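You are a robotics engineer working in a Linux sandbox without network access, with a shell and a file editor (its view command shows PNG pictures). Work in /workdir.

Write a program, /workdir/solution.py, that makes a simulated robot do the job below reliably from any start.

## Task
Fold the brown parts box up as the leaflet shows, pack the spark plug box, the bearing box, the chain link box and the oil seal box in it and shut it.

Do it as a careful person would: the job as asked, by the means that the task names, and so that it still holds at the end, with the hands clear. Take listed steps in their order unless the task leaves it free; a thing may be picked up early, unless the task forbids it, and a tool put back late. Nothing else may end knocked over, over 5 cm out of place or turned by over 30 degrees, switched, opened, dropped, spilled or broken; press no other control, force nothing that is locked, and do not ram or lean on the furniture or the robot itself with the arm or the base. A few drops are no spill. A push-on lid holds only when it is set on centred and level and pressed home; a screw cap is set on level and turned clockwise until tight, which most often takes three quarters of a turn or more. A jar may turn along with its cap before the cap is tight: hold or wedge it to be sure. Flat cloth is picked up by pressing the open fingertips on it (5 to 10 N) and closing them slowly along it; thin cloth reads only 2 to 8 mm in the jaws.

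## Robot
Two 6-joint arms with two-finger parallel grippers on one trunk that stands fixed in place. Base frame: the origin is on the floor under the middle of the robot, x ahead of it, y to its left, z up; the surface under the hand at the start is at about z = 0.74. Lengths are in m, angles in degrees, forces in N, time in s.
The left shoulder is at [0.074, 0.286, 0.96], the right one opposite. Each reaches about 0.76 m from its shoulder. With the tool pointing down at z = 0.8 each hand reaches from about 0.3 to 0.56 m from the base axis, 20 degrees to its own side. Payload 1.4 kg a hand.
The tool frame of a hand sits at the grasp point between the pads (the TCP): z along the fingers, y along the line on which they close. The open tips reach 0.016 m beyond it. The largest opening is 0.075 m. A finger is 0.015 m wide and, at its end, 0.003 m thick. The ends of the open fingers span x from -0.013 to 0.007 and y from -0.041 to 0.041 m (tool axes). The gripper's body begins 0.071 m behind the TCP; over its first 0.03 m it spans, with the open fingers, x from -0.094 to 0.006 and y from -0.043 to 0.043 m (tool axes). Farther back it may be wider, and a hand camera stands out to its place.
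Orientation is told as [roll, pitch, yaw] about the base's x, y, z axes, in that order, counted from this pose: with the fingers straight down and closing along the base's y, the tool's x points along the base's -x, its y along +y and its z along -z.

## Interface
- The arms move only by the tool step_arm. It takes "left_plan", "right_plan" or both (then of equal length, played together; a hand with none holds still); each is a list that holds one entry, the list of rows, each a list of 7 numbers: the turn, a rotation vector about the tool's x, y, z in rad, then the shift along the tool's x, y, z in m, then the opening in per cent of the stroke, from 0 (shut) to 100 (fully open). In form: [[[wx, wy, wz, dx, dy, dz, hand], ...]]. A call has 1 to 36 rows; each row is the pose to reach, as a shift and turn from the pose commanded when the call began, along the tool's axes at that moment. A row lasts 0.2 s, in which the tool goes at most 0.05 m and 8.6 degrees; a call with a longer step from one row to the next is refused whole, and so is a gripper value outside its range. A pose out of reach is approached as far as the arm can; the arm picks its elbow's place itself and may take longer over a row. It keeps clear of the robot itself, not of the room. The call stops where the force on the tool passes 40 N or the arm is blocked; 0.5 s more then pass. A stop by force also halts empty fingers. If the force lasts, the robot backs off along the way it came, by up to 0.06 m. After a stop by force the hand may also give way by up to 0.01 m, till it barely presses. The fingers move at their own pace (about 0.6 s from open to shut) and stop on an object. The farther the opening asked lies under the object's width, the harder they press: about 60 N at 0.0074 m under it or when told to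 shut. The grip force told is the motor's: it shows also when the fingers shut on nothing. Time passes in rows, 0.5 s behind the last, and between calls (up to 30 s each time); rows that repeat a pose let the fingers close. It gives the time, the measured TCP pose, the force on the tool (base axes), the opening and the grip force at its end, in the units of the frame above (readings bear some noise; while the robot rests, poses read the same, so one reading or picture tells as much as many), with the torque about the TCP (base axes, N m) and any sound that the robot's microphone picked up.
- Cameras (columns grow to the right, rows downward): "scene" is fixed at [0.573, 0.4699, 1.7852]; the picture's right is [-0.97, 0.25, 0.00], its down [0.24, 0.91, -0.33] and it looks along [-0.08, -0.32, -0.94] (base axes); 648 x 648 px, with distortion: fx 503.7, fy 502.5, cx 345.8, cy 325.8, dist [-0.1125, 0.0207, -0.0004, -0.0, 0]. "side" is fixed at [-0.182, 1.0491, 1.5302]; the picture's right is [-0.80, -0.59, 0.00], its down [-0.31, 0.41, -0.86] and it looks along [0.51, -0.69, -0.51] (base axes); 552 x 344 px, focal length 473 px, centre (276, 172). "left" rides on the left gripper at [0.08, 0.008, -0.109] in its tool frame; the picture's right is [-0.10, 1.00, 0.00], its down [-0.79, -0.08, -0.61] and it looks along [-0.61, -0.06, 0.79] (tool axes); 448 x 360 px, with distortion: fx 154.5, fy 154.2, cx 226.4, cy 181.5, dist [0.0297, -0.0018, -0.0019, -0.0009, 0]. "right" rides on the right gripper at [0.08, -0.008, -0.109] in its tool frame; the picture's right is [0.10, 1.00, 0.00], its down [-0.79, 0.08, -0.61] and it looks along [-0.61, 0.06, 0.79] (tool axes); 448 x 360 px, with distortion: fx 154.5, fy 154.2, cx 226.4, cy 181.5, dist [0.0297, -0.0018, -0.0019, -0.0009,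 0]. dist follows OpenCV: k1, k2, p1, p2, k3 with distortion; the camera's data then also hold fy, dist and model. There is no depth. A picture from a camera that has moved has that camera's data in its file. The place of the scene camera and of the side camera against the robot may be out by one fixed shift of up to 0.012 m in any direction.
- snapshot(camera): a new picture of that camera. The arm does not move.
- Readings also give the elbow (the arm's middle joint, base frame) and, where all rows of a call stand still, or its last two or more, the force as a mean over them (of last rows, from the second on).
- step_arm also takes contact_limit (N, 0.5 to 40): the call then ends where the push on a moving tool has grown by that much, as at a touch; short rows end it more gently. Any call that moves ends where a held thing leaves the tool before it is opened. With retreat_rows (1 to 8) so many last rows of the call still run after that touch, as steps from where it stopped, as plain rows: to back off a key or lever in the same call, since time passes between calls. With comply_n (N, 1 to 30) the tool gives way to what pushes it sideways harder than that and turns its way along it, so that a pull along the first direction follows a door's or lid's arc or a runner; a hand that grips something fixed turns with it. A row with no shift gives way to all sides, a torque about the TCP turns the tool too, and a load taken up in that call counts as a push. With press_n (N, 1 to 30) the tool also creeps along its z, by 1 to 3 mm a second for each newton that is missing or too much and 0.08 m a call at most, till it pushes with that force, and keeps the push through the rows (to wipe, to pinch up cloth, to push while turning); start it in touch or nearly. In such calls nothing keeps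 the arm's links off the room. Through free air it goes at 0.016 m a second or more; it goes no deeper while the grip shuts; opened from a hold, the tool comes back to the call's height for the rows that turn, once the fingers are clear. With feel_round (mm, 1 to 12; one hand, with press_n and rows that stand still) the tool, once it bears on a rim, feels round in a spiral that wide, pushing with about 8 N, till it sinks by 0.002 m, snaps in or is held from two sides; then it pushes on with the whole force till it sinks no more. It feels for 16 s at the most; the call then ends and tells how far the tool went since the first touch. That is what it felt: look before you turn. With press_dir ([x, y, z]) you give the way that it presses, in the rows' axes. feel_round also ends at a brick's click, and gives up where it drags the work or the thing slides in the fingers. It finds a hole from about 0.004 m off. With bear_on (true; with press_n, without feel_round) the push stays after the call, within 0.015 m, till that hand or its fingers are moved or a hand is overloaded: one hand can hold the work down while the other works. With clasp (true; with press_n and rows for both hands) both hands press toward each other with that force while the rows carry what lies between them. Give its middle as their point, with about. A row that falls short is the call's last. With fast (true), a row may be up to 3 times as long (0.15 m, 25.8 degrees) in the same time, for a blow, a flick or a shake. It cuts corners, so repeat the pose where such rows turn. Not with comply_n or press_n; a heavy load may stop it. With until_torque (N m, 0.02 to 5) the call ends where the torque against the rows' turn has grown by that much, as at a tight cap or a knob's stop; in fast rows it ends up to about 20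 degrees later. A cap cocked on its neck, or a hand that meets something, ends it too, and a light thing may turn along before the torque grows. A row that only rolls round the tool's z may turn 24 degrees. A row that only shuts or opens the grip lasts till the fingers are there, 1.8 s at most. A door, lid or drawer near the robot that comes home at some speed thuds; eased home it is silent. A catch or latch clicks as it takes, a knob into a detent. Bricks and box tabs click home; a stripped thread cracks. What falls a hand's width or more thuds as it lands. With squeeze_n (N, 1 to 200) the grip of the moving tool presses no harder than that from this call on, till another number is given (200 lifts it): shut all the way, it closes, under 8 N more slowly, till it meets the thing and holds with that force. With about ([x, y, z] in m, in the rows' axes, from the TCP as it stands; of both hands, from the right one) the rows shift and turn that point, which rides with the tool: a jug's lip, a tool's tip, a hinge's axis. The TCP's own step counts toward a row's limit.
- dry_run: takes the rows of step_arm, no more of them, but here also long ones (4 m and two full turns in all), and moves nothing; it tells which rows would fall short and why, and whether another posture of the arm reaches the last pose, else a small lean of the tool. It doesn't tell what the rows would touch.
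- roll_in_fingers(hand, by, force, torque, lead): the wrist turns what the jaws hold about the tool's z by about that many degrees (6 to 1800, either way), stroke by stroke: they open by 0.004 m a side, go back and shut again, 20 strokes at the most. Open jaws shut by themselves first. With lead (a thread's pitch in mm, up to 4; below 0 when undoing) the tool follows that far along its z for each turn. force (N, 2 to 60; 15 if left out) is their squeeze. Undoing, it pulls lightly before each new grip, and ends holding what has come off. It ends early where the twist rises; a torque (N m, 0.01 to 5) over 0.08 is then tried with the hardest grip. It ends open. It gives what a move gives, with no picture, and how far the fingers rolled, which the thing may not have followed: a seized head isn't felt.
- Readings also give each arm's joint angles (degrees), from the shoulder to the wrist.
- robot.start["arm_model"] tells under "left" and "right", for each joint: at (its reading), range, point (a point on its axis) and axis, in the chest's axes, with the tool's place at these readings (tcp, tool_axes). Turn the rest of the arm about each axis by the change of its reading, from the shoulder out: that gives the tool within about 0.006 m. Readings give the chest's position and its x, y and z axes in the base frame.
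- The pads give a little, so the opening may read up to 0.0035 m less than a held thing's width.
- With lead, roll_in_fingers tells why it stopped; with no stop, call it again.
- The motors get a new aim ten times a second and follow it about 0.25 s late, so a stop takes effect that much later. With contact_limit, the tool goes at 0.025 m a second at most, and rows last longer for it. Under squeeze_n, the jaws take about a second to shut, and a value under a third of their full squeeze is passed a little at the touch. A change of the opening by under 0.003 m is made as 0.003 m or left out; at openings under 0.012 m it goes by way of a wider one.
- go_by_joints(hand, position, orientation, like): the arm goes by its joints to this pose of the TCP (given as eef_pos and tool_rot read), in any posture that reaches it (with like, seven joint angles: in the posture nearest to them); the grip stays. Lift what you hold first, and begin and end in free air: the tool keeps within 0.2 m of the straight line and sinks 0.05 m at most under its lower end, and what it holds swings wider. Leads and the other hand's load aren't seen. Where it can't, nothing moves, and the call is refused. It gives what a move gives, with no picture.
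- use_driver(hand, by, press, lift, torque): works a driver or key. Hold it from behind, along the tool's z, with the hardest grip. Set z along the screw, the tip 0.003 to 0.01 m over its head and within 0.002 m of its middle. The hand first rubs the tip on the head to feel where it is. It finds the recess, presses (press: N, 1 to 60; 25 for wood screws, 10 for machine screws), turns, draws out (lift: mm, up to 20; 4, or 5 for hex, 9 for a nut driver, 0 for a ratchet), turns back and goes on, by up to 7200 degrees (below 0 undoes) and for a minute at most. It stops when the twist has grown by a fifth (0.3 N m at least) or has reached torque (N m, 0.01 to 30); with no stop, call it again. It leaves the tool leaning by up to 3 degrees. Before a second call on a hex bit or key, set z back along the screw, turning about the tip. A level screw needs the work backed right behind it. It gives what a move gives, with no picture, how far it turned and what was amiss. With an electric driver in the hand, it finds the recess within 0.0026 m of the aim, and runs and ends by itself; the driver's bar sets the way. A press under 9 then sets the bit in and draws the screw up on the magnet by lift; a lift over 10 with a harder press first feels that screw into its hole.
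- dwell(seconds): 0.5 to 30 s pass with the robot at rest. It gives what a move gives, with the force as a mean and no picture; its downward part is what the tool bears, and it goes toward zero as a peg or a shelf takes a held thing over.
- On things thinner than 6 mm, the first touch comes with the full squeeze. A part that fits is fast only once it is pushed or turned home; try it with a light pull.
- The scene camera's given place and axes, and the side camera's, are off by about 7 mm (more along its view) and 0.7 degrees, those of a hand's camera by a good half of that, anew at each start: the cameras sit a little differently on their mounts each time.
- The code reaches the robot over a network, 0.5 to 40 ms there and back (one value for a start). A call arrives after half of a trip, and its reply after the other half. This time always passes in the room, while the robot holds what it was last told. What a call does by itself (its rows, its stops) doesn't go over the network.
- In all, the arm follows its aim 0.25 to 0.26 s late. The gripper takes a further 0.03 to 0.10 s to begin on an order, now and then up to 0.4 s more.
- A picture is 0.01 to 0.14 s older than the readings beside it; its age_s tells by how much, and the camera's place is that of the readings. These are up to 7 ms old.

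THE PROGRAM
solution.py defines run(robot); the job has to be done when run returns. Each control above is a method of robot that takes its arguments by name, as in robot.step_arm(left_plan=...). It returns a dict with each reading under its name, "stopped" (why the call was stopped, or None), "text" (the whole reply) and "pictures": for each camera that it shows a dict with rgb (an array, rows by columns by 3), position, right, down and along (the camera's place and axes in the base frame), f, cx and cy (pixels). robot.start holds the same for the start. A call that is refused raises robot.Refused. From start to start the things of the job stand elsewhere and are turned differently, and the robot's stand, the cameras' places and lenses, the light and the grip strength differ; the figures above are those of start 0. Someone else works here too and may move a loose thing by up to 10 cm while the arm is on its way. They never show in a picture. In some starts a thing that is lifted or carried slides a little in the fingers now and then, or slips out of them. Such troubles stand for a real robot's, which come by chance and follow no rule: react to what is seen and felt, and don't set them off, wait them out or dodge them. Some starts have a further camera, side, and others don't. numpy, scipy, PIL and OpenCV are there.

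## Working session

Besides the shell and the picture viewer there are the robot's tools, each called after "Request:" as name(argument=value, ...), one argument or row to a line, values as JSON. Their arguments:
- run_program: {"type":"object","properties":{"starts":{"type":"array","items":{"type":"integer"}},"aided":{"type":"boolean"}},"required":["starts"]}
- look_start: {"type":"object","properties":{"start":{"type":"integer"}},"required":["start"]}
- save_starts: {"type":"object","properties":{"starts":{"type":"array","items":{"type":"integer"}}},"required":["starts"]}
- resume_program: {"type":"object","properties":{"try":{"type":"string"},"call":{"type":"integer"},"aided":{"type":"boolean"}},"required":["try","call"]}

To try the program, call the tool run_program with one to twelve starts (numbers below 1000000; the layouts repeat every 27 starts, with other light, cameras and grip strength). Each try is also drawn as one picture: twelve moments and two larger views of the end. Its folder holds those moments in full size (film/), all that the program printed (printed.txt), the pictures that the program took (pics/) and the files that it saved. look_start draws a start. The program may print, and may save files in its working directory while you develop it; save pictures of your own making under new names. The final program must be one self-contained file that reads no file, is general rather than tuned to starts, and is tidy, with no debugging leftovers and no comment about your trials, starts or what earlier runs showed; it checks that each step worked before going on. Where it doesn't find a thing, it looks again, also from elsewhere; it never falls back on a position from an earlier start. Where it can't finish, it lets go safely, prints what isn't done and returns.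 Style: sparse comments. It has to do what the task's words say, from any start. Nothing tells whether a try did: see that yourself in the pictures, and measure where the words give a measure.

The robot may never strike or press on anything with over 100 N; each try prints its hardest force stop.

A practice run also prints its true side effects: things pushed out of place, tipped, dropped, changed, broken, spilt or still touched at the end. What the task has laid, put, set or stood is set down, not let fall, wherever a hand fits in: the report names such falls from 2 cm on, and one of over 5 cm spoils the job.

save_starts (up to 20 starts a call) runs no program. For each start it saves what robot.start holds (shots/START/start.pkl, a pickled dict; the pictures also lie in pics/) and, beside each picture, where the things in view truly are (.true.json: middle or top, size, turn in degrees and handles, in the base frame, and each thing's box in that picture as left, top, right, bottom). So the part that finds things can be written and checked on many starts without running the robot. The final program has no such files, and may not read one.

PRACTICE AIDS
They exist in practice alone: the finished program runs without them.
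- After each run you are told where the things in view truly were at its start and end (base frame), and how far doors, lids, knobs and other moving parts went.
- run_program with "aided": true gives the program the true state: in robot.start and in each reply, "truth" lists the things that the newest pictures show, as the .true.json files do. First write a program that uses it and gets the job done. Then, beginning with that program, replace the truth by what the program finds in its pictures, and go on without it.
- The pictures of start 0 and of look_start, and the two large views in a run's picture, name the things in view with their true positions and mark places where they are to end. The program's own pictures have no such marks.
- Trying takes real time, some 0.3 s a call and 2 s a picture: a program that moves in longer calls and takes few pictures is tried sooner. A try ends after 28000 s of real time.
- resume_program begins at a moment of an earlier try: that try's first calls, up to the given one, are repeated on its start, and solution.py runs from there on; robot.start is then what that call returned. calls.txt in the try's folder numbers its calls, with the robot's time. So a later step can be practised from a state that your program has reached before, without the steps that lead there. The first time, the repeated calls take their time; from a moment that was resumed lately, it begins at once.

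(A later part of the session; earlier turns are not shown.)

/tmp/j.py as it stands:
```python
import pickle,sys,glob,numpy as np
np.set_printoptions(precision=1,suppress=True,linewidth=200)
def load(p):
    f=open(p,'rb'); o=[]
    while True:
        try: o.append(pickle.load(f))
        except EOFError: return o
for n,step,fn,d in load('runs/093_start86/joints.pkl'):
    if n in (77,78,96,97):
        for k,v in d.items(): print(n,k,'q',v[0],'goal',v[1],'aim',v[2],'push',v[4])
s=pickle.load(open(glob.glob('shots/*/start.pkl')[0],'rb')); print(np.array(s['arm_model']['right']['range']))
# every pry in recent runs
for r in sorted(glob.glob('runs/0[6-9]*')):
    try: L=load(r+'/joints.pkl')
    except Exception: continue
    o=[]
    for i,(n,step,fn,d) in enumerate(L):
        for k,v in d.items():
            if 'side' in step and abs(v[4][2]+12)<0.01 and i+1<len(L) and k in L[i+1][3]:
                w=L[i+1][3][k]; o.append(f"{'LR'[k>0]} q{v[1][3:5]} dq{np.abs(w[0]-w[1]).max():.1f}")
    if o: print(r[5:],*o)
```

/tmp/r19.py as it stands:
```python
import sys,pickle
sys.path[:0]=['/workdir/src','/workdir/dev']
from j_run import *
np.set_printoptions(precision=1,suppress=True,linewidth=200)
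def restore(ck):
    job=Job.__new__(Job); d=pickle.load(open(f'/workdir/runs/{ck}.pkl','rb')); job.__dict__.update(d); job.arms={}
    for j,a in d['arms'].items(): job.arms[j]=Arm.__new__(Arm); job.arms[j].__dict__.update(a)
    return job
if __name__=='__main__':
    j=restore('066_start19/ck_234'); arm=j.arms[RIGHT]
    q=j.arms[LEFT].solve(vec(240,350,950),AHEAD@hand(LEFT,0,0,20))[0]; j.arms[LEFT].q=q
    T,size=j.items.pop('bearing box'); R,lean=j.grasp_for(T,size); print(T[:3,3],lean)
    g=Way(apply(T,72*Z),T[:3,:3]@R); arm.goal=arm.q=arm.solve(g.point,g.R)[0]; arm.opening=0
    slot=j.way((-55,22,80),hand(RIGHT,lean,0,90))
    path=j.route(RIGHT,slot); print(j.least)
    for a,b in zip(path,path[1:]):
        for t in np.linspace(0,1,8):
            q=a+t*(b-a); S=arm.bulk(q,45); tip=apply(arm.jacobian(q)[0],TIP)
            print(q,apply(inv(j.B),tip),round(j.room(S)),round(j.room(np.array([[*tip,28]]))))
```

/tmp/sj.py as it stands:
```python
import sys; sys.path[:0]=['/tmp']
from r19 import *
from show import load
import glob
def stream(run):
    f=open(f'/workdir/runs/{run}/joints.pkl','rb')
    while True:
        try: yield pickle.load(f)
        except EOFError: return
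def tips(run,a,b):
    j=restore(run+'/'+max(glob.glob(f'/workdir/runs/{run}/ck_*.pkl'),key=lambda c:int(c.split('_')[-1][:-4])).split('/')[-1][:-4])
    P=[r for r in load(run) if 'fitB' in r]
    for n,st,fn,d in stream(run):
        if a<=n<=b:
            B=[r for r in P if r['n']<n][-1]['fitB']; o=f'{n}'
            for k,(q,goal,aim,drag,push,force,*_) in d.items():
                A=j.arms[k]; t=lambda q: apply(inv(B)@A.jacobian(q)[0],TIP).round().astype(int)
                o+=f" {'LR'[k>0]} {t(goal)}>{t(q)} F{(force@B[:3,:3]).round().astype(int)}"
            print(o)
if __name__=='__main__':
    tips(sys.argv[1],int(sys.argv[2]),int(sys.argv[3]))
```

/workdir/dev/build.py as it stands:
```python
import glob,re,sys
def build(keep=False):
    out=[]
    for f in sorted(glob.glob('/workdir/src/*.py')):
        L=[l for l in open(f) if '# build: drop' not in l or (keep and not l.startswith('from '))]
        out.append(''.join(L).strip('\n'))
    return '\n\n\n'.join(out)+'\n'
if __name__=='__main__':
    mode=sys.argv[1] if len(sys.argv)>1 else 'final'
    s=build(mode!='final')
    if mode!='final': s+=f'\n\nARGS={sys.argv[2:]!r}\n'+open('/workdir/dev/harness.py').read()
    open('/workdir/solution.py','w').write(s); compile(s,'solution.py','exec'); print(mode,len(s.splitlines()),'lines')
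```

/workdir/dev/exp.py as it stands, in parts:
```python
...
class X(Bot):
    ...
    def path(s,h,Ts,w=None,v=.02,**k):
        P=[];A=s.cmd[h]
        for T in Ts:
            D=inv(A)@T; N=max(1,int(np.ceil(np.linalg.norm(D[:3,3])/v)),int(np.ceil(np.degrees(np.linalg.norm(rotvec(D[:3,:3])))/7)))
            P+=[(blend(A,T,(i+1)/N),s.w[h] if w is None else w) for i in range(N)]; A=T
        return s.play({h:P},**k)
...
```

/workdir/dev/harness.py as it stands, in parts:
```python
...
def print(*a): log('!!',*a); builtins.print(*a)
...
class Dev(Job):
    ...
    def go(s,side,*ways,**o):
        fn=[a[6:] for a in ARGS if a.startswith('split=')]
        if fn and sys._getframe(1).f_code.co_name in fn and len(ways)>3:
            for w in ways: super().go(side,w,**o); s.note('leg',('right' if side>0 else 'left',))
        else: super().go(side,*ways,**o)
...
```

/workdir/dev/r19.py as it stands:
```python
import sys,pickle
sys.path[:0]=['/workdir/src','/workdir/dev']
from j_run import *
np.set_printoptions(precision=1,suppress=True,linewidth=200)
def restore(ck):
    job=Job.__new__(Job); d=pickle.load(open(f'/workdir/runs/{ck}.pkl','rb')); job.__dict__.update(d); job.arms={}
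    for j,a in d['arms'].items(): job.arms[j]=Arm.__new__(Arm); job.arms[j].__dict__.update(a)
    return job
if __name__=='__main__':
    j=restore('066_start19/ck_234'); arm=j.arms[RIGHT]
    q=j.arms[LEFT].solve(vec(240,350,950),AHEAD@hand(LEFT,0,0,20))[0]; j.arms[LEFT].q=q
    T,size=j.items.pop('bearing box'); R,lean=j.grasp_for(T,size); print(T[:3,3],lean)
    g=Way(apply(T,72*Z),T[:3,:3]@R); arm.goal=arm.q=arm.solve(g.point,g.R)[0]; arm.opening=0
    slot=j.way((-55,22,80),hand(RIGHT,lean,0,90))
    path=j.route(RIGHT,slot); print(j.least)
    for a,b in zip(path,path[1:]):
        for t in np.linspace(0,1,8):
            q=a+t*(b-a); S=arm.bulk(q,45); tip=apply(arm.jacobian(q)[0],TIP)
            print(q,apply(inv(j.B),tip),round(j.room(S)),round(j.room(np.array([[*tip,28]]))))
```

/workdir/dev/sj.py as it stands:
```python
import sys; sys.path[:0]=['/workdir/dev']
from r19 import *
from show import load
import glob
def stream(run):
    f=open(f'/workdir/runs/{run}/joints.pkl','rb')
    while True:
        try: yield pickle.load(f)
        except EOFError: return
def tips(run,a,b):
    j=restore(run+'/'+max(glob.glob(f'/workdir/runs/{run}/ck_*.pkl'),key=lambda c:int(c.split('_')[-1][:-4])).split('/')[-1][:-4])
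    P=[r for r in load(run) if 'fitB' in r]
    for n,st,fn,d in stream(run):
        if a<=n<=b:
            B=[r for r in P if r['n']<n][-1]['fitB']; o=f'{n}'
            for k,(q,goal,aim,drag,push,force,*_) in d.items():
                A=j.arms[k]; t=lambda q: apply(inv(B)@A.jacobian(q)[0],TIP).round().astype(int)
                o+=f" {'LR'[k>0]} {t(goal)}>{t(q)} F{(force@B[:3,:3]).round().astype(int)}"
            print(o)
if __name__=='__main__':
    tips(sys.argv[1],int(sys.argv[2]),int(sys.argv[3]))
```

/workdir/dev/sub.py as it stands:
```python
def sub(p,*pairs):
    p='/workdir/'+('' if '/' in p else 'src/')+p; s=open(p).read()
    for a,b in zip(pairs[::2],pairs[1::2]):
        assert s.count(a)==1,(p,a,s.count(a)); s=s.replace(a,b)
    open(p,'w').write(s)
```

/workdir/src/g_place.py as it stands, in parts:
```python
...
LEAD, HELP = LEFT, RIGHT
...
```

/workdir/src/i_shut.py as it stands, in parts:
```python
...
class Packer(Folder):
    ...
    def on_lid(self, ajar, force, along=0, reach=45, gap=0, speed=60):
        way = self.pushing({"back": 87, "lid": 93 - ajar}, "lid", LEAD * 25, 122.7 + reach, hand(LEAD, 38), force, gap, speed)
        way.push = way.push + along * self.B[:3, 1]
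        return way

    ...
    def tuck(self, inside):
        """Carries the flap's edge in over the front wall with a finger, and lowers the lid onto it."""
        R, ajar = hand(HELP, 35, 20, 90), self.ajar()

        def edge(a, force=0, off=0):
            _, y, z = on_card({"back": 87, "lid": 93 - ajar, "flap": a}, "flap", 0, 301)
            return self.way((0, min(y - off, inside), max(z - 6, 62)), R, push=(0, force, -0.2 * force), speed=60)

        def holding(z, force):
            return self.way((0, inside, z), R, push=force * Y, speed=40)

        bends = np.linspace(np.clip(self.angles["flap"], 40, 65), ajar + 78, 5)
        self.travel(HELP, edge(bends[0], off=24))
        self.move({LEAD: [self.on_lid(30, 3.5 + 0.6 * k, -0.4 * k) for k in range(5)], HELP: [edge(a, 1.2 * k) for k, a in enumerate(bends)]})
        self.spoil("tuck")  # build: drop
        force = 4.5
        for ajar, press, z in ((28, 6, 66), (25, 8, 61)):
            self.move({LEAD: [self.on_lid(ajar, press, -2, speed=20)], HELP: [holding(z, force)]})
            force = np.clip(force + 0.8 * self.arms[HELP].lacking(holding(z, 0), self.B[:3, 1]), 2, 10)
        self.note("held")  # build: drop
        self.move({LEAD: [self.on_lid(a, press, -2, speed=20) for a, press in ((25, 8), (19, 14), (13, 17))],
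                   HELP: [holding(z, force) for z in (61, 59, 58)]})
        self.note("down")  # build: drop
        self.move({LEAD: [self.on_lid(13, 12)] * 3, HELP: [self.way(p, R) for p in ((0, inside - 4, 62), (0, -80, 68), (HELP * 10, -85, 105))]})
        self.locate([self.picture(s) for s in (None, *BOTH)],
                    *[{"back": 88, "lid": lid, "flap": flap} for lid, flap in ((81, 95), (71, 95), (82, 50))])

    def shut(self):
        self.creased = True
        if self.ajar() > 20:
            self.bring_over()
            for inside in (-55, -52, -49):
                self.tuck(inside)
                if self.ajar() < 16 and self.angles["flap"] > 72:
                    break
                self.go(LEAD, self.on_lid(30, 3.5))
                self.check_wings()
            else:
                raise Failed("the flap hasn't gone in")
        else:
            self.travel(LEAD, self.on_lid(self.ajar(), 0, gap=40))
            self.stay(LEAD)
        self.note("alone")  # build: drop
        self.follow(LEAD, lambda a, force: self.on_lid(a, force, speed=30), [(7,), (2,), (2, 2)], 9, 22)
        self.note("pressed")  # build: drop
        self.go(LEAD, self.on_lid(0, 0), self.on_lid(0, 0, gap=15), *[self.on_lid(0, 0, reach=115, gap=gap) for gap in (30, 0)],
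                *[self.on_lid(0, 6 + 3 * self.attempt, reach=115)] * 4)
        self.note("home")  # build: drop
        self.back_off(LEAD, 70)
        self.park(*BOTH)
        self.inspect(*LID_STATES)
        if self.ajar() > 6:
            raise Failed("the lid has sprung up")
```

```bash
cd /workdir; PYTHONPATH=dev python - <<'E'
from sub import sub
sub('i_shut.py','''(-55, -52, -49)''','''(-51, -48, -45)''',
'''(0, -80, 68), (HELP * 10, -85, 105))''','''(0, -95, 70), (HELP * 10, -105, 105))''',
'''                self.go(LEAD, self.on_lid(30, 3.5))
''','''                self.go(LEAD, self.on_lid(30, 3.5))
                self.angles["flap"] = 56.0
''')
E
python dev/build.py dev
```

```text
dev 2026 lines
```

Request:
run_program(
  starts=[81,86,102,104,107,109],
  aided=true,
)

```text
start 81: the program ran to its end; ended at 797 s after 467 calls; force stops 0; side effects: none; picture: runs/098_start81/film.png
truly, at the start (base frame, m): brown parts box middle [0.434, 0.036, 0.741], turned -108.0 degrees; spark plug box middle [0.468, -0.347, 0.76], turned 53.0 degrees; brown parts box inside top [0.436, 0.035, 0.743], turned -108.0 degrees; bearing box middle [0.519, -0.279, 0.758], turned 53.0 degrees; chain link box middle [0.375, -0.277, 0.758], turned 53.0 degrees; oil seal box middle [0.426, -0.209, 0.757], turned 53.0 degrees; brown parts box inner wall middle [0.287, 0.083, 0.741], turned to -0.0 degrees (shut 90.0, open 0.0); brown parts box wall top middle [0.314, 0.074, 0.741], turned to -0.0 degrees (shut 90.0, open 0.0); brown parts box front wall middle [0.341, 0.065, 0.741], turned to -0.0 degrees (shut 90.0, open 0.0); brown parts box right front ear middle [0.304, -0.051, 0.741], turned to -0.0 degrees (shut 90.0, open 0.0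); brown parts box right side middle [0.397, -0.08, 0.741], turned to 0.0 degrees (shut 90.0, open 0.0); brown parts box left front ear middle [0.378, 0.182, 0.741], turned to -0.0 degrees (shut 90.0, open 0.0); brown parts box left side middle [0.471, 0.152, 0.741], turned to 0.0 degrees (shut 90.0, open 0.0); brown parts box back wall middle [0.527, 0.006, 0.741], turned to -0.0 degrees (shut 90.0, open 0.0); brown parts box right back ear middle [0.489, -0.11, 0.741], turned to 0.0 degrees (shut 90.0, open 0.0); brown parts box left back ear middle [0.563, 0.123, 0.741], turned to 0.0 degrees (shut 90.0, open 0.0)
truly, at the end (base frame, m): brown parts box middle [0.374, 0.007, 0.741], turned -82.0 degrees; brown parts box inside top [0.376, 0.007, 0.743], turned -82.0 degrees; bearing box middle [0.389, 0.054, 0.752], turned -171.0 degrees; chain link box middle [0.418, -0.008, 0.752], turned -173.0 degrees; oil seal box middle [0.365, -0.053, 0.751], turned -172.0 degrees; order board middle [0.449, -0.276, 0.744], turned 53.0 degrees; brown parts box left side middle [0.362, 0.102, 0.767], turned to 89.9 degrees (shut 90.0, open 0.0); brown parts box left lid wing middle [0.368, 0.097, 0.77], turned to 94.3 degrees (shut 90.0, open 0.0); brown parts box right front ear middle [0.315, -0.068, 0.766], turned to 89.6 degrees (shut 90.0, open 0.0); brown parts box left front ear middle [0.298, 0.064, 0.767], turned to 89.6 degrees (shut 90.0, open 0.0); brown parts box right side middle [0.387, -0.088, 0.767], turned to 91.5 degrees (shut 90.0, open 0.0); brown parts box right lid wing middle [0.391, -0.082, 0.77], turned to 94.1 degrees (shut 90.0, open 0.0); brown parts box left back ear middle [0.433, 0.083, 0.767], turned to 89.5 degrees (shut 90.0, open 0.0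); brown parts box wall top middle [0.307, -0.002, 0.793], turned to 87.8 degrees (shut 90.0, open 0.0); brown parts box front wall middle [0.303, -0.003, 0.767], turned to 89.4 degrees (shut 90.0, open 0.0); brown parts box inner wall middle [0.31, -0.002, 0.768], turned to 91.3 degrees (shut 90.0, open 0.0)
truly, parts that move: brown parts box inner wall turns from 90 (shut) to 0 (open) degrees: -0 at the start, -0 to 109.2 on the way, 91.3 at the end; brown parts box wall top turns from 90 (shut) to 0 (open) degrees: -0 at the start, -0 to 98.2 on the way, 87.8 at the end; brown parts box front wall turns from 90 (shut) to 0 (open) degrees: -0 at the start, -0 to 90.6 on the way, 89.4 at the end; brown parts box right front ear turns from 90 (shut) to 0 (open) degrees: -0 at the start, -78.2 to 159.3 on the way, 89.6 at the end; brown parts box right side turns from 90 (shut) to 0 (open) degrees: 0 at the start, 0 to 161 on the way, 91.5 at the end; brown parts box left front ear turns from 90 (shut) to 0 (open) degrees: -0 at the start, -77.9 to 160.7 on the way, 89.6 at the end; brown parts box left side turns from 90 (shut) to 0 (open) degrees: 0 at the start, 0 to 160.9 on the way, 89.9 at the end; brown parts box back wall turns from 90 (shut) to 0 (open) degrees: -0 at the start, -1.1 to 90.5 on the way, 87.7 at the end

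start 86: the program ran to its end; ended at 903 s after 493 calls; force stops 0; side effects: none; picture: runs/098_start86/film.png
truly, at the start (base frame, m): brown parts box middle [0.436, 0.222, 0.741], turned -100.0 degrees; spark plug box middle [0.445, -0.021, 0.76], turned -131.0 degrees; brown parts box inside top [0.438, 0.221, 0.743], turned -100.0 degrees; bearing box middle [0.389, -0.086, 0.758], turned -131.0 degrees; chain link box middle [0.533, -0.097, 0.758], turned -131.0 degrees; oil seal box middle [0.477, -0.161, 0.757], turned -131.0 degrees; brown parts box right front ear middle [0.319, 0.118, 0.741], turned to -0.0 degrees (shut 90.0, open 0.0); brown parts box front wall middle [0.34, 0.238, 0.741], turned to -0.0 degrees (shut 90.0, open 0.0); brown parts box right side middle [0.415, 0.101, 0.741], turned to 0.0 degrees (shut 90.0, open 0.0); brown parts box wall top middle [0.312, 0.243, 0.741], turned to -0.0 degrees (shut 90.0, open 0.0); brown parts box inner wall middle [0.284, 0.248, 0.741], turned to -0.0 degrees (shut 90.0, open 0.0); brown parts box right back ear middle [0.511, 0.085, 0.741], turned to 0.0 degrees (shut 90.0, open 0.0); brown parts box back wall middle [0.532, 0.205, 0.741], turned to -0.0 degrees (shut 90.0, open 0.0); brown parts box left front ear middle [0.36, 0.358, 0.741], turned to -0.0 degrees (shut 90.0, open 0.0); brown parts box left side middle [0.457, 0.342, 0.741], turned to 0.0 degrees (shut 90.0, open 0.0); brown parts box left back ear middle [0.552, 0.326, 0.741], turned to 0.0 degrees (shut 90.0, open 0.0)
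truly, at the end (base frame, m): brown parts box middle [0.33, 0.133, 0.741], turned -72.0 degrees; spark plug box middle [0.291, 0.154, 0.754], turned 17.0 degrees; brown parts box inside top [0.332, 0.133, 0.743], turned -72.0 degrees; bearing box middle [0.337, 0.185, 0.752], turned -72.0 degrees; chain link box middle [0.372, 0.134, 0.752], turned 17.0 degrees; oil seal box middle [0.325, 0.081, 0.751], turned 17.0 degrees; brown parts box left side middle [0.301, 0.225, 0.767], turned to 89.8 degrees (shut 90.0, open 0.0); brown parts box left lid wing middle [0.308, 0.22, 0.77], turned to 94.8 degrees (shut 90.0, open 0.0); brown parts box left front ear middle [0.245, 0.176, 0.767], turned to 89.6 degrees (shut 90.0, open 0.0); brown parts box left back ear middle [0.375, 0.218, 0.767], turned to 89.5 degrees (shut 90.0, open 0.0); brown parts box wall top middle [0.265, 0.112, 0.793], turned to 89.4 degrees (shut 90.0, open 0.0); brown parts box lid middle [0.337, 0.135, 0.789], turned to 95.1 degrees (shut 90.0, open 0.0); brown parts box inner wall middle [0.269, 0.113, 0.767], turned to 89.8 degrees (shut 90.0, open 0.0); brown parts box front wall middle [0.262, 0.111, 0.767], turned to 89.4 degrees (shut 90.0, open 0.0); brown parts box lid flap middle [0.273, 0.115, 0.765], turned to 84.6 degrees (shut 90.0, open 0.0); brown parts box back wall middle [0.4, 0.155, 0.767], turned to 87.7 degrees (shut 90.0, open 0.0)
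truly, parts that move: brown parts box right front ear turns from 90 (shut) to 0 (open) degrees: -0 at the start, -76.7 to 159.5 on the way, 89.6 at the end; brown parts box front wall turns from 90 (shut) to 0 (open) degrees: -0 at the start, -0.1 to 90.6 on the way, 89.4 at the end; brown parts box right side turns from 90 (shut) to 0 (open) degrees: 0 at the start, 0 to 160.5 on the way, 91.5 at the end; brown parts box wall top turns from 90 (shut) to 0 (open) degrees: -0 at the start, -0 to 97.6 on the way, 89.4 at the end; brown parts box inner wall turns from 90 (shut) to 0 (open) degrees: -0 at the start, -0 to 109.8 on the way, 89.8 at the end; brown parts box right back ear turns from 90 (shut) to 0 (open) degrees: 0 at the start, -76.7 to 162 on the way, 89.5 at the end; brown parts box back wall turns from 90 (shut) to 0 (open) degrees: -0 at the start, -1.1 to 90.5 on the way, 87.7 at the end; brown parts box left front ear turns from 90 (shut) to 0 (open) degrees: -0 at the start, -78.3 to 154.9 on the way, 89.6 at the end

start 102: the program ran to its end; ended at 918 s after 537 calls; force stops 0; side effects: none; picture: runs/098_start102/film.png
truly, at the start (base frame, m): brown parts box middle [0.449, 0.241, 0.741], turned 2.0 degrees; spark plug box middle [0.333, -0.181, 0.76], turned -17.0 degrees; brown parts box inside top [0.449, 0.243, 0.743], turned 2.0 degrees; bearing box middle [0.414, -0.206, 0.758], turned -17.0 degrees; chain link box middle [0.367, -0.07, 0.758], turned -17.0 degrees; oil seal box middle [0.449, -0.096, 0.757], turned -17.0 degrees; brown parts box left front ear middle [0.33, 0.14, 0.741], turned to -0.0 degrees (shut 90.0, open 0.0); brown parts box left side middle [0.327, 0.237, 0.741], turned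 to 0.0 degrees (shut 90.0, open 0.0); order board middle [0.393, -0.139, 0.744], turned -17.0 degrees; brown parts box front wall middle [0.452, 0.144, 0.741], turned to -0.0 degrees (shut 90.0, open 0.0); brown parts box wall top middle [0.453, 0.115, 0.741], turned to -0.0 degrees (shut 90.0, open 0.0); brown parts box inner wall middle [0.454, 0.087, 0.741], turned to -0.0 degrees (shut 90.0, open 0.0); brown parts box left back ear middle [0.324, 0.334, 0.741], turned to 0.0 degrees (shut 90.0, open 0.0); brown parts box back wall middle [0.445, 0.339, 0.741], turned to -0.0 degrees (shut 90.0, open 0.0); brown parts box right front ear middle [0.574, 0.148, 0.741], turned to -0.0 degrees (shut 90.0, open 0.0); brown parts box right side middle [0.571, 0.245, 0.741], turned to 0.0 degrees (shut 90.0, open 0.0)
truly, at the end (base frame, m): brown parts box middle [0.362, 0.121, 0.741], turned -89.0 degrees; spark plug box middle [0.332, 0.144, 0.754], turned 0.0 degrees; brown parts box inside top [0.364, 0.121, 0.743], turned -89.0 degrees; bearing box middle [0.383, 0.167, 0.752], turned 90.0 degrees; chain link box middle [0.404, 0.108, 0.752], turned 0.0 degrees; oil seal box middle [0.344, 0.063, 0.751], turned 1.0 degrees; brown parts box left front ear middle [0.292, 0.187, 0.767], turned to 89.6 degrees (shut 90.0, open 0.0); brown parts box left side middle [0.36, 0.218, 0.767], turned to 89.7 degrees (shut 90.0, open 0.0); brown parts box left lid wing middle [0.365, 0.212, 0.77], turned to 94.0 degrees (shut 90.0, open 0.0); brown parts box wall top middle [0.294, 0.12, 0.793], turned to 86.5 degrees (shut 90.0, open 0.0); brown parts box front wall middle [0.29, 0.119, 0.767], turned to 89.4 degrees (shut 90.0, open 0.0); brown parts box inner wall middle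 [0.297, 0.12, 0.768], turned to 92.7 degrees (shut 90.0, open 0.0); brown parts box lid flap middle [0.302, 0.12, 0.766], turned to 85.0 degrees (shut 90.0, open 0.0); brown parts box lid middle [0.369, 0.121, 0.79], turned to 94.7 degrees (shut 90.0, open 0.0); brown parts box left back ear middle [0.429, 0.19, 0.767], turned to 89.5 degrees (shut 90.0, open 0.0); order board middle [0.393, -0.139, 0.744], turned -17.0 degrees
truly, parts that move: brown parts box left front ear turns from 90 (shut) to 0 (open) degrees: -0 at the start, -78 to 155.5 on the way, 89.6 at the end; brown parts box left side turns from 90 (shut) to 0 (open) degrees: 0 at the start, 0 to 160.9 on the way, 89.7 at the end; brown parts box front wall turns from 90 (shut) to 0 (open) degrees: -0 at the start, -0 to 90.5 on the way, 89.4 at the end; brown parts box wall top turns from 90 (shut) to 0 (open) degrees: -0 at the start, -0 to 98 on the way, 86.5 at the end; brown parts box inner wall turns from 90 (shut) to 0 (open) degrees: -0 at the start, -0 to 110.3 on the way, 92.7 at the end; brown parts box left back ear turns from 90 (shut) to 0 (open) degrees: 0 at the start, -77.9 to 157.5 on the way, 89.5 at the end; brown parts box back wall turns from 90 (shut) to 0 (open) degrees: -0 at the start, -1.2 to 90.5 on the way, 87.7 at the end; brown parts box right front ear turns from 90 (shut) to 0 (open) degrees: -0 at the start, -75.9 to 159.1 on the way, 89.6 at the end

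start 104: the program ran to its end; ended at 958 s after 567 calls; force stops 0; side effects: none; picture: runs/098_start104/film.png
truly, at the start (base frame, m): brown parts box middle [0.458, 0.084, 0.741], turned -102.0 degrees; spark plug box middle [0.504, -0.324, 0.76], turned 45.0 degrees; brown parts box inside top [0.46, 0.084, 0.743], turned -102.0 degrees; bearing box middle [0.564, -0.264, 0.758], turned 45.0 degrees; chain link box middle [0.422, -0.242, 0.758], turned 45.0 degrees; oil seal box middle [0.482, -0.182, 0.757], turned 45.0 degrees; brown parts box inner wall middle [0.307, 0.116, 0.741], turned to -0.0 degrees (shut 90.0, open 0.0); brown parts box right front ear middle [0.338, -0.015, 0.741], turned to -0.0 degrees (shut 90.0, open 0.0); brown parts box wall top middle [0.335, 0.11, 0.741], turned to -0.0 degrees (shut 90.0, open 0.0); brown parts box front wall middle [0.363, 0.104, 0.741], turned to -0.0 degrees (shut 90.0, open 0.0); brown parts box right side middle [0.434, -0.035, 0.741], turned to 0.0 degrees (shut 90.0, open 0.0); brown parts box left front ear middle [0.388, 0.224, 0.741], turned to -0.0 degrees (shut 90.0, open 0.0); brown parts box left side middle [0.483, 0.204, 0.741], turned to 0.0 degrees (shut 90.0, open 0.0); brown parts box right back ear middle [0.528, -0.055, 0.741], turned to 0.0 degrees (shut 90.0, open 0.0); brown parts box back wall middle [0.554, 0.064, 0.741], turned to -0.0 degrees (shut 90.0, open 0.0); brown parts box left back ear middle [0.578, 0.184, 0.741], turned to 0.0 degrees (shut 90.0, open 0.0)
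truly, at the end (base frame, m): brown parts box middle [0.339, 0.014, 0.741], turned -72.0 degrees; spark plug box middle [0.303, 0.031, 0.754], turned -160.0 degrees; brown parts box inside top [0.341, 0.014, 0.743], turned -72.0 degrees; bearing box middle [0.344, 0.066, 0.752], turned -160.0 degrees; chain link box middle [0.383, 0.017, 0.752], turned -160.0 degrees; oil seal box middle [0.343, -0.041, 0.751], turned -160.0 degrees; brown parts box left side middle [0.309, 0.105, 0.767], turned to 90.0 degrees (shut 90.0, open 0.0); brown parts box left lid wing middle [0.315, 0.101, 0.77], turned to 94.9 degrees (shut 90.0, open 0.0); brown parts box right front ear middle [0.296, -0.071, 0.766], turned to 89.6 degrees (shut 90.0, open 0.0); order board middle [0.497, -0.252, 0.744], turned 44.0 degrees; brown parts box right side middle [0.37, -0.077, 0.767], turned to 91.5 degrees (shut 90.0, open 0.0); brown parts box left back ear middle [0.383, 0.1, 0.767], turned to 89.5 degrees (shut 90.0, open 0.0); brown parts box left front ear middle [0.253, 0.056, 0.767], turned to 89.6 degrees (shut 90.0, open 0.0); brown parts box right lid wing middle [0.372, -0.07, 0.77], turned to 96.6 degrees (shut 90.0, open 0.0); brown parts box wall top middle [0.274, -0.008, 0.793], turned to 87.3 degrees (shut 90.0, open 0.0); brown parts box front wall middle [0.271, -0.009, 0.767], turned to 89.4 degrees (shut 90.0, open 0.0)
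truly, parts that move: brown parts box inner wall turns from 90 (shut) to 0 (open) degrees: -0 at the start, -0 to 109.7 on the way, 91.9 at the end; brown parts box right front ear turns from 90 (shut) to 0 (open) degrees: -0 at the start, -76.2 to 159.5 on the way, 89.6 at the end; brown parts box wall top turns from 90 (shut) to 0 (open) degrees: -0 at the start, -0 to 97.7 on the way, 87.3 at the end; brown parts box front wall turns from 90 (shut) to 0 (open) degrees: -0 at the start, -0 to 90.6 on the way, 89.4 at the end; brown parts box right side turns from 90 (shut) to 0 (open) degrees: 0 at the start, 0 to 160.4 on the way, 91.5 at the end; brown parts box left front ear turns from 90 (shut) to 0 (open) degrees: -0 at the start, -78.3 to 157.5 on the way, 89.6 at the end; brown parts box left side turns from 90 (shut) to 0 (open) degrees: 0 at the start, 0 to 161 on the way, 90 at the end; brown parts box right back ear turns from 90 (shut) to 0 (open) degrees: 0 at the start, -76.1 to 159.1 on the way, 89.5 at the end

start 107: the program ran to its end; ended at 1106 s after 585 calls; force stops 0; side effects: none; picture: runs/098_start107/film.png
truly, at the start (base frame, m): brown parts box middle [0.444, 0.197, 0.741], turned -102.0 degrees; spark plug box middle [0.507, -0.187, 0.76], turned 25.0 degrees; brown parts box inside top [0.446, 0.197, 0.743], turned -102.0 degrees; bearing box middle [0.584, -0.151, 0.758], turned 25.0 degrees; chain link box middle [0.459, -0.081, 0.758], turned 25.0 degrees; oil seal box middle [0.536, -0.046, 0.757], turned 25.0 degrees; brown parts box wall top middle [0.321, 0.224, 0.741], turned to -0.0 degrees (shut 90.0, open 0.0); brown parts box right front ear middle [0.323, 0.099, 0.741], turned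 to -0.0 degrees (shut 90.0, open 0.0); brown parts box inner wall middle [0.293, 0.23, 0.741], turned to -0.0 degrees (shut 90.0, open 0.0); brown parts box front wall middle [0.349, 0.218, 0.741], turned to -0.0 degrees (shut 90.0, open 0.0); order board middle [0.524, -0.115, 0.744], turned 25.0 degrees; brown parts box right side middle [0.418, 0.078, 0.741], turned to 0.0 degrees (shut 90.0, open 0.0); brown parts box left front ear middle [0.375, 0.337, 0.741], turned to -0.0 degrees (shut 90.0, open 0.0); brown parts box left side middle [0.47, 0.317, 0.741], turned to 0.0 degrees (shut 90.0, open 0.0); brown parts box right back ear middle [0.513, 0.058, 0.741], turned to 0.0 degrees (shut 90.0, open 0.0); brown parts box back wall middle [0.539, 0.177, 0.741], turned to -0.0 degrees (shut 90.0, open 0.0)
truly, at the end (base frame, m): brown parts box middle [0.351, 0.104, 0.741], turned -80.0 degrees; spark plug box middle [0.316, 0.13, 0.754], turned -169.0 degrees; brown parts box inside top [0.352, 0.105, 0.743], turned -80.0 degrees; bearing box middle [0.366, 0.149, 0.752], turned 100.0 degrees; chain link box middle [0.394, 0.099, 0.752], turned -171.0 degrees; oil seal box middle [0.34, 0.055, 0.751], turned 8.0 degrees; brown parts box left side middle [0.334, 0.199, 0.767], turned to 90.4 degrees (shut 90.0, open 0.0); brown parts box left lid wing middle [0.34, 0.194, 0.77], turned to 94.8 degrees (shut 90.0, open 0.0); brown parts box left front ear middle [0.272, 0.159, 0.767], turned to 89.6 degrees (shut 90.0, open 0.0); brown parts box left back ear middle [0.406, 0.183, 0.767], turned to 89.5 degrees (shut 90.0, open 0.0); brown parts box wall top middle [0.283, 0.093, 0.793], turned to 88.0 degrees (shut 90.0, open 0.0); brown parts box lid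 middle [0.358, 0.106, 0.789], turned to 95.1 degrees (shut 90.0, open 0.0); brown parts box inner wall middle [0.287, 0.093, 0.768], turned to 91.2 degrees (shut 90.0, open 0.0); brown parts box front wall middle [0.28, 0.092, 0.767], turned to 89.4 degrees (shut 90.0, open 0.0); brown parts box lid flap middle [0.291, 0.094, 0.765], turned to 84.6 degrees (shut 90.0, open 0.0); brown parts box back wall middle [0.422, 0.117, 0.767], turned to 87.7 degrees (shut 90.0, open 0.0)
truly, parts that move: brown parts box wall top turns from 90 (shut) to 0 (open) degrees: -0 at the start, -0 to 97.9 on the way, 88 at the end; brown parts box right front ear turns from 90 (shut) to 0 (open) degrees: -0 at the start, -76.6 to 158.6 on the way, 89.6 at the end; brown parts box inner wall turns from 90 (shut) to 0 (open) degrees: -0 at the start, -0 to 109.6 on the way, 91.2 at the end; brown parts box front wall turns from 90 (shut) to 0 (open) degrees: -0 at the start, -0 to 90.6 on the way, 89.4 at the end; brown parts box right side turns from 90 (shut) to 0 (open) degrees: 0 at the start, 0 to 160.5 on the way, 91.5 at the end; brown parts box left front ear turns from 90 (shut) to 0 (open) degrees: -0 at the start, -77.9 to 159 on the way, 89.6 at the end; brown parts box left side turns from 90 (shut) to 0 (open) degrees: 0 at the start, 0 to 160.9 on the way, 90.4 at the end; brown parts box right back ear turns from 90 (shut) to 0 (open) degrees: 0 at the start, -76.5 to 162 on the way, 91.6 at the end
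pack the bearing box: the bearing box isn't in the fingers
shut the lid: the arm stopped: out of reach

start 109: the program ran to its end; ended at 818 s after 475 calls; force stops 0; side effects: none; picture: runs/098_start109/film.png
truly, at the start (base frame, m): brown parts box middle [0.382, 0.021, 0.741], turned -78.0 degrees; spark plug box middle [0.407, -0.291, 0.76], turned -31.0 degrees; brown parts box inside top [0.383, 0.021, 0.743], turned -78.0 degrees; bearing box middle [0.48, -0.334, 0.758], turned -31.0 degrees; chain link box middle [0.466, -0.191, 0.758], turned -31.0 degrees; oil seal box middle [0.539, -0.235, 0.757], turned -31.0 degrees; brown parts box wall top middle [0.258, -0.005, 0.741], turned to -0.0 degrees (shut 90.0, open 0.0); brown parts box front wall middle [0.286, 0.001, 0.741], turned to -0.0 degrees (shut 90.0, open 0.0); brown parts box inner wall middle [0.231, -0.011, 0.741], turned to -0.0 degrees (shut 90.0, open 0.0); brown parts box left front ear middle [0.261, 0.12, 0.741], turned to -0.0 degrees (shut 90.0, open 0.0); brown parts box right front ear middle [0.312, -0.119, 0.741], turned to -0.0 degrees (shut 90.0, open 0.0); brown parts box left side middle [0.356, 0.14, 0.741], turned to 0.0 degrees (shut 90.0, open 0.0); brown parts box right side middle [0.407, -0.098, 0.741], turned to 0.0 degrees (shut 90.0, open 0.0); brown parts box back wall middle [0.477, 0.041, 0.741], turned to -0.0 degrees (shut 90.0, open 0.0); brown parts box left back ear middle [0.451, 0.161, 0.741], turned to 0.0 degrees (shut 90.0, open 0.0); brown parts box right back ear middle [0.502, -0.078, 0.741], turned to 0.0 degrees (shut 90.0, open 0.0)
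truly, at the end (base frame, m): brown parts box middle [0.358, -0.003, 0.741], turned -75.0 degrees; spark plug box middle [0.322, 0.019, 0.754], turned 15.0 degrees; brown parts box inside top [0.36, -0.002, 0.743], turned -75.0 degrees; bearing box middle [0.366, 0.048, 0.752], turned 104.0 degrees; chain link box middle [0.4, -0.004, 0.752], turned 17.0 degrees; oil seal box middle [0.355, -0.055, 0.751], turned 15.0 degrees; brown parts box right front ear middle [0.309, -0.085, 0.766], turned to 89.6 degrees (shut 90.0, open 0.0); order board middle [0.475, -0.265, 0.744], turned -31.0 degrees; brown parts box left side middle [0.333, 0.09, 0.767], turned to 90.1 degrees (shut 90.0, open 0.0); brown parts box right side middle [0.383, -0.095, 0.767], turned to 91.5 degrees (shut 90.0, open 0.0); brown parts box left lid wing middle [0.339, 0.086, 0.77], turned to 94.5 degrees (shut 90.0, open 0.0); brown parts box right lid wing middle [0.386, -0.089, 0.77], turned to 94.7 degrees (shut 90.0, open 0.0); brown parts box wall top middle [0.292, -0.021, 0.793], turned to 87.5 degrees (shut 90.0, open 0.0); brown parts box left front ear middle [0.275, 0.044, 0.767], turned to 89.6 degrees (shut 90.0, open 0.0); brown parts box front wall middle [0.289, -0.021, 0.767], turned to 89.4 degrees (shut 90.0, open 0.0); brown parts box left back ear middle [0.407, 0.08, 0.767], turned to 89.5 degrees (shut 90.0, open 0.0)
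truly, parts that move: brown parts box wall top turns from 90 (shut) to 0 (open) degrees: -0 at the start, -0 to 98.2 on the way, 87.5 at the end; brown parts box front wall turns from 90 (shut) to 0 (open) degrees: -0 at the start, -0 to 90.5 on the way, 89.4 at the end; brown parts box inner wall turns from 90 (shut) to 0 (open) degrees: -0 at the start, -0 to 108.7 on the way, 91.7 at the end; brown parts box left front ear turns from 90 (shut) to 0 (open) degrees: -0 at the start, -78.9 to 155.9 on the way, 89.6 at the end; brown parts box right front ear turns from 90 (shut) to 0 (open) degrees: -0 at the start, -75.7 to 157.3 on the way, 89.6 at the end; brown parts box left side turns from 90 (shut) to 0 (open) degrees: 0 at the start, 0 to 161.3 on the way, 90.1 at the end; brown parts box right side turns from 90 (shut) to 0 (open) degrees: 0 at the start, 0 to 160.3 on the way, 91.5 at the end; brown parts box back wall turns from 90 (shut) to 0 (open) degrees: -0 at the start, -1.1 to 90.5 on the way, 87.7 at the end
```

```bash
cd /workdir; dev/gl 098; grep -h ' tuck \|crease.*flap=[1-9][0-9]' runs/098*/log.txt | sed 's/ [LR]be=[0-9/]*//g' | cut -c1-130; python /tmp/j.py | grep ^098
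```

```text
== 098_start102
   lean off 24 right 9
   lean off 454 right 12
   lean off 455 right 11
   lean off 456 right 11
   lean off 490 right 12
   lean off 491 right 11
   lean off 492 right 11
END 537 t=918 undone []
 534 inspect box(359,116,-89) err(5,-3,-0.0) back=86/88 lid=95/95 flap=62/85 Lbe=89/90 Lw=95/94 Rbe=89/90 Rw=99/95 m 75 38 34 [ 0 -1  0] [ 2 -1  1]
== 098_start104
   lean off 495 left 12
   lean off 496 left 11
   lean off 498 left 9
   lean off 502 left 11
   near things 1 call 531
END 567 t=958 undone []
 564 inspect box(345,8,-72) err(7,4,-0.2) back=87/88 lid=95/95 flap=62/85 Lbe=90/90 Lw=98/95 Rbe=89/90 Rw=98/97 m 54 -21 -8 [ 3  1 -1] [ 0 -1  0]
== 098_start107
   lean off 102 right 12
   lean off 109 right 9
   lean off 247 right 11
   lean off 248 right 9
   lean off 254 right 11
!! pack the bearing box: the bearing box isn't in the fingers
   lean off 388 right 9
   lean off 503 right 10
   lean off 504 right 10
   lean off 505 right 10
   # 509 ["right hand out of reach, approached as far as the arm can: row 1 (row 1: the arm can't take that pose from this posture; short by 0.0 m and 3.0 degrees)"] [arr
!! shut the lid: the arm stopped: out of reach
   lean off 538 right 13
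   lean off 539 right 12
   lean off 540 right 12
END 585 t=1106 undone []
 582 inspect box(343,108,-80) err(-5,-7,-0.0) back=87/88 lid=96/95 flap=64/85 Lbe=90/90 Lw=96/95 Rbe=92 Rw=98/96 m 63 39 44 [ 0  2 -1] [-1  1  1]
== 098_start109
END 475 t=818 undone []
 472 inspect box(361,-11,-76) err(9,1,-0.6) back=87/88 lid=96/95 flap=53/85 Lbe=89/90 Lw=95/94 Rbe=89/90 Rw=97/95 m 64 37 43 [-1  0  0] [0 0 1]
== 098_start81
   near things 0 call 431
END 467 t=797 undone []
 464 inspect box(366,5,-83) err(0,-8,-0.9) back=86/88 lid=96/95 flap=55/85 Lbe=89/90 Lw=98/94 Rbe=89/90 Rw=98/94 m 59 39 43 [0 1 1] [0 0 0]
== 098_start86
   lean off 101 right 10
   lean off 102 right 16
   lean off 108 right 10
   lean off 109 right 11
   lean off 247 right 12
   lean off 248 right 10
   lean off 254 right 14
   lean off 410 right 14
   lean off 411 right 13
   lean off 412 right 13
   # 422 ['the left forearm leant on something, up to 7 N'] [array([-7., -2.,  3.]), array([ -6., -10.,  19.])]
   lean off 446 right 18
   lean off 447 right 18
   lean off 448 right 18
   lean off 451 right 11
END 493 t=904 undone []
 490 inspect box(334,132,-73) err(3,4,-0.8) back=87/88 lid=95/95 flap=54/85 Lbe=87/90 Lw=99/95 Rbe=85/90 Rw=96/94 m 69 31 44 [1 0 2] [0 0 0]
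 476 crease box(320,121,-72) err(3,-3,-0.4) back=3/3 flap=74/69 Lw=96/94 Rw=98/95 m 57 15 [0 0 0]
 520 tuck box(359,116,-89) err(5,-3,0.2) back=91/90 lid=77/80 flap=87/97 Lw=95/94 Rw=99 m 18 -2 24 [ 1 -1  1] [ 2 -2 -3]
 506 crease box(333,-48,-92) err(5,5,-0.7) back=7/12 flap=62/62 Lw=97/95 Rw=98/96 m 43 -13 [ 0  1 -1]
 550 tuck box(348,7,-73) err(7,4,-0.8) back=91/90 lid=80/80 flap=105/97 Lw=98/95 Rw=98 m 28 6 0 [4 1 1] [-1  0 -3]
 499 crease box(338,94,-76) err(-6,-7,0.4) back=4/3 flap=67/68 Lw=97/95 Rw=100/96 m 77 7 [ 1 -1  1]
 568 tuck box(343,109,-80) err(-6,-7,-0.2) back=89/89 lid=84/84 flap=89/94 Lw=96/95 Rw=98 m 36 10 29 [2 0 0] [-1 -3 -2]
 414 crease box(319,-52,-59) err(8,-2,-0.4) back=2/3 flap=65/64 Lw=98/94 Rw=97/95 m 86 13 [-1 -1  1]
 458 tuck box(363,-12,-76) err(8,2,-0.9) back=92/90 lid=81/83 flap=109/96 Lw=95/94 Rw=97 m 20 1 -8 [ 2 -2  3] [ 0  0 -1]
 406 crease box(336,-5,-68) err(-3,-8,-0.1) back=2/3 flap=61/63 Lw=98/95 Rw=96/94 m 81 15 [0 0 0]
 450 tuck box(369,3,-83) err(0,-8,-0.2) back=90/90 lid=77/77 flap=87/98 Lw=98/94 Rw=98 m 20 4 26 [4 0 2] [-1 -1 -3]
 432 crease box(313,130,-73) err(2,4,-0.3) back=3/3 flap=65/70 Lw=99/95 Rw=95/94 m 68 5 [0 0 0]
 476 tuck box(334,133,-73) err(1,4,-0.8) back=89/88 lid=84/85 flap=106/93 Lw=99/95 Rw=96 m 35 -7 27 [ 3 -2  0] [-1 -4 -3]
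098_start102 L q[44.6 83.5] dq0.9 R q[61.9 80.7] dq1.0
098_start104 L q[54.2 81.3] dq0.9 R q[50.5 81.4] dq1.4
098_start107 L q[48.2 80.8] dq0.9 R q[61.6 84.9] dq2.2 R q[61.7 84.9] dq1.2
098_start109 L q[52.  82.6] dq1.0 R q[57.5 83.9] dq1.1
098_start81 L q[48.1 81.8] dq1.1 R q[42.6 82.1] dq1.3
098_start86 L q[59.5 83.8] dq0.7 R q[56.7 86.7] dq1.0 R q[56.8 86.7] dq0.9
```

```bash
cd /workdir; cat > /tmp/j2.py <<'E'
import sys; sys.path[:0]=['/workdir/dev']
from sj import *
for run,a,b in (('093_start81',385,394),('098_start107',507,517)):
  for n,st,fn,d in stream(run):
    if a<=n<=b and 1 in d:
        v=d[1]; print(n,'q',v[0],'q-aim',v[0]-v[2], 'drag',v[3])
        if 'reach' in v[8]: print([l for l in v[8].split('\n') if 'reach' in l or 'right_w' in l])
E
python /tmp/j2.py; dev/lg 098_start86 'FOLD THE RIGHT SIDE' 130 | grep -v lean | head -8; grep -c drag runs/098*/log.txt; grep 'drag\|place\| t=' runs/098_start104/log.txt | cut -c1-60 | head -50
```

```text
385 q [32.6 51.2 75.3 15.9 99.9  6.5] q-aim [ 0.2 -0.8  1.2 -3.7  0.7 -0.6] drag [-0.1  0.3 -0.1  0.6 -0.6  0.6]
386 q [ 32.6  51.3  74.8  17.2 100.    6.8] q-aim [ -3.3   6.1   3.3 -11.8  -2.2  -3.2] drag [ 0.1 -0.3 -0.1  0.6  0.6  0.6]
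['right_wrist_torque: [-0.07, 0.08, 0.01]', 'right_width: 0.0161', "right hand out of reach, approached as far as the arm can: row 1 (row 1: the arm can't take that pose from this posture; short by 0.0 m and 3.0 degrees)"]
387 q [ 32.6  51.3  75.3  16.6 100.    6.8] q-aim [ 0.   0.   0.5 -0.6  0.   0. ] drag [0. 0. 0. 0. 0. 0.]
388 q [ 33.8  37.3  82.5  22.2 100.6   7.7] q-aim [ 0.1 -1.9  5.5 -5.2 -0.5 -0.5] drag [ 0.1 -0.3 -0.1  0.6  0.6  0.6]
389 q [ 34.1  35.8  86.7  19.9 100.8   7.8] q-aim [ 0.2 -1.2  4.1 -1.7 -0.4 -0.5] drag [ 0.1 -0.3  0.1 -0.6  0.6  0.6]
392 q [ -9.1 -12.9 122.4  66.8  88.8 -29.8] q-aim [-1.4 -1.3  3.4 -3.1 -0.1 -0.9] drag [-0.1 -0.3  0.1  0.6 -0.6 -0.6]
508 q [ 40.   71.4  35.6  40.5 109.7  21.9] q-aim [ 0.1 -0.8  1.7 -4.1  1.5 -0.7] drag [-0.1  0.3 -0.1  0.6 -0.6  0.6]
509 q [ 39.9  71.3  36.5  41.  109.9  22.5] q-aim [-3.2  5.9  2.6 -7.8 -0.8 -2.2] drag [ 0.1 -0.3 -0.1  0.6  0.6  0.6]
['right_wrist_torque: [-0.01, 0.1, -0.07]', 'right_width: 0.016', "right hand out of reach, approached as far as the arm can: row 1 (row 1: the arm can't take that pose from this posture; short by 0.0 m and 3.0 degrees)"]
510 q [ 39.8  71.4  35.2  41.  109.7  22.5] q-aim [-0.1  0.1 -1.3  0.  -0.2  0. ] drag [0. 0. 0. 0. 0. 0.]
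511 q [ 41.9  56.6  47.3  43.2 110.7  24.2] q-aim [ 0.5 -3.4  8.  -6.3 -0.4 -0.3] drag [ 0.1  0.3 -0.1  0.6  0.6  0.6]
512 q [ 42.4  53.8  53.3  40.4 110.8  24.3] q-aim [ 0.4 -2.6  6.  -2.3 -0.5 -0.5] drag [ 0.1 -0.3  0.1 -0.6  0.6  0.6]
515 q [ -9.5 -12.4 120.   70.6  90.1 -28. ] q-aim [-1.4 -1.   1.8 -1.8 -0.1 -0.8] drag [-0.1 -0.3  0.1  0.6 -0.6 -0.6]
== 098_start86
91 t=175 cpu=50 FOLD THE RIGHT SIDE
 95 stay box(469,219,-96) err(2,5,-0.7) Ls=87/87 Lfe=-37/-39-39/-39 m 53 31 [1 2 1]
 99 hold box(469,219,-96) err(2,5,-0.7) Ls=87/87 Lfe=-37/-39-39/-39 m 48 24 [1 2 1]
 106 fold_side box(469,219,-96) err(1,5,-0.8) Ls=89/87 Lfe=-37/-39-39/-39 m 42 0 21 [0 2 3] [ 1 -2  0]
 113 fold_side box(469,220,-96) err(-0,5,-0.1) Ls=89/87 Lfe=-37/-39-39/-39 Rs=17/28 m 43 -8 16 [1 4 1] [-1 -4 -1]
 119 fold_side box(469,219,-96) err(0,5,0.0) Ls=90/87 Lfe=-38/-39-40/-39 Rs=85/86 Rfe=-36/-38-37/-38 m 67 44 [-2 -1  1]
119 t=230 cpu=66 FOLD THE LEFT FRONT EAR
runs/098_start102/log.txt:4
runs/098_start104/log.txt:7
runs/098_start107/log.txt:1
runs/098_start109/log.txt:1
runs/098_start81/log.txt:1
runs/098_start86/log.txt:1
0 t=0 cpu=2 FIND THE BLANK
19 t=38 cpu=9 LAY THE BLANK READY
   place [460.  80. -90.] 4.2s
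 32 drag box(462,80,-95) err(0,1,-1.3) m 50 25 21 [-3  1  0]
   place [460.  80. -90.] 4.2s
 45 drag box(462,79,-95) err(1,-0,-0.8) m 52 23 21 [0 1 0] [
   place [460.  80. -90.] 4.1s
 58 drag box(462,79,-95) err(1,-0,-0.7) m 52 22 20 [0 0 0] [
   place [460.  80. -90.] 4.2s
 71 drag box(462,79,-94) err(1,-0,-0.3) m 52 22 20 [0 0 0] [
   place [460.  80. -90.] 4.0s
 84 drag box(462,79,-94) err(1,-0,-1.1) m 52 22 20 [0 1 0] [
   place [460.  80. -90.] 4.5s
 97 drag box(462,79,-94) err(1,-0,-1.0) m 52 22 20 [0 1 0] [
133 t=188 cpu=56 FOLD THE LEFT SIDE
   place [460.  56. -90.] 4.0s
 146 drag box(466,53,-91) err(7,7,-0.8) m 51 21 21 [ 0 -1  0
167 t=240 cpu=68 FOLD THE RIGHT SIDE
188 t=275 cpu=73 FOLD THE LEFT FRONT EAR
207 t=303 cpu=76 FOLD THE RIGHT FRONT EAR
226 t=330 cpu=79 LOCK THE FRONT WALL
264 t=393 cpu=84 PRESS THE FRONT WALL HOME
270 t=404 cpu=85 FOLD THE LEFT BACK EAR
   place [380. -32. -68.] 4.7s
298 t=444 cpu=93 FOLD THE RIGHT BACK EAR
317 t=473 cpu=101 RAISE THE BACK WALL
344 t=520 cpu=110 PACK THE BEARING BOX
358 t=548 cpu=112 PACK THE SPARK PLUG BOX
371 t=572 cpu=113 PACK THE CHAIN LINK BOX
384 t=598 cpu=115 PACK THE OIL SEAL BOX
397 t=622 cpu=117 FOLD THE LEFT WING
   place [324. -72. -72.] 3.7s
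422 t=669 cpu=131 FOLD THE RIGHT WING
446 t=708 cpu=141 FOLD THE RIGHT WING
470 t=743 cpu=146 FOLD THE FLAP
   place [324. -60. -93.] 1.6s
506 t=800 cpu=158 SHUT THE LID
   place [348.   0. -71.] 1.4s
END 567 t=958 undone []
```

```bash
cd /workdir; python dev/sj.py 098_start86 419 430; python dev/show.py 098_start86 418 420 s 1
```

```text
420 L [-58 295   4]>[-58 297   5] F[ 1  7 -5]
421 R [  0 195   3]>[  2 192   1] F[ 6 -4 22]
422 L [-58 303   4]>[-59 308   7] F[ 0 -7  3]
423 L [-58 288  27]>[-60 291  25] F[-2 10 -4]
424 R [  0 195   3]>[  3 197   2] F[ 1  0 18]
425 L [-58 265  40]>[-59 263  35] F[-2 11 -6]
426 L [-58 256  41]>[-59 259  38] F[-1  3 -2]
427 L [-58 248  40]>[-59 249  36] F[ 0  9 -3]
428 L [-58 242  39]>[-59 242  33] F[-1  5 -2]
429 L [-98 292  54]>[-99 296  54] F[ 0  1 -3]
430 R [  0 195  73]>[ -1 195  73] F[-5 13  0]
1
```

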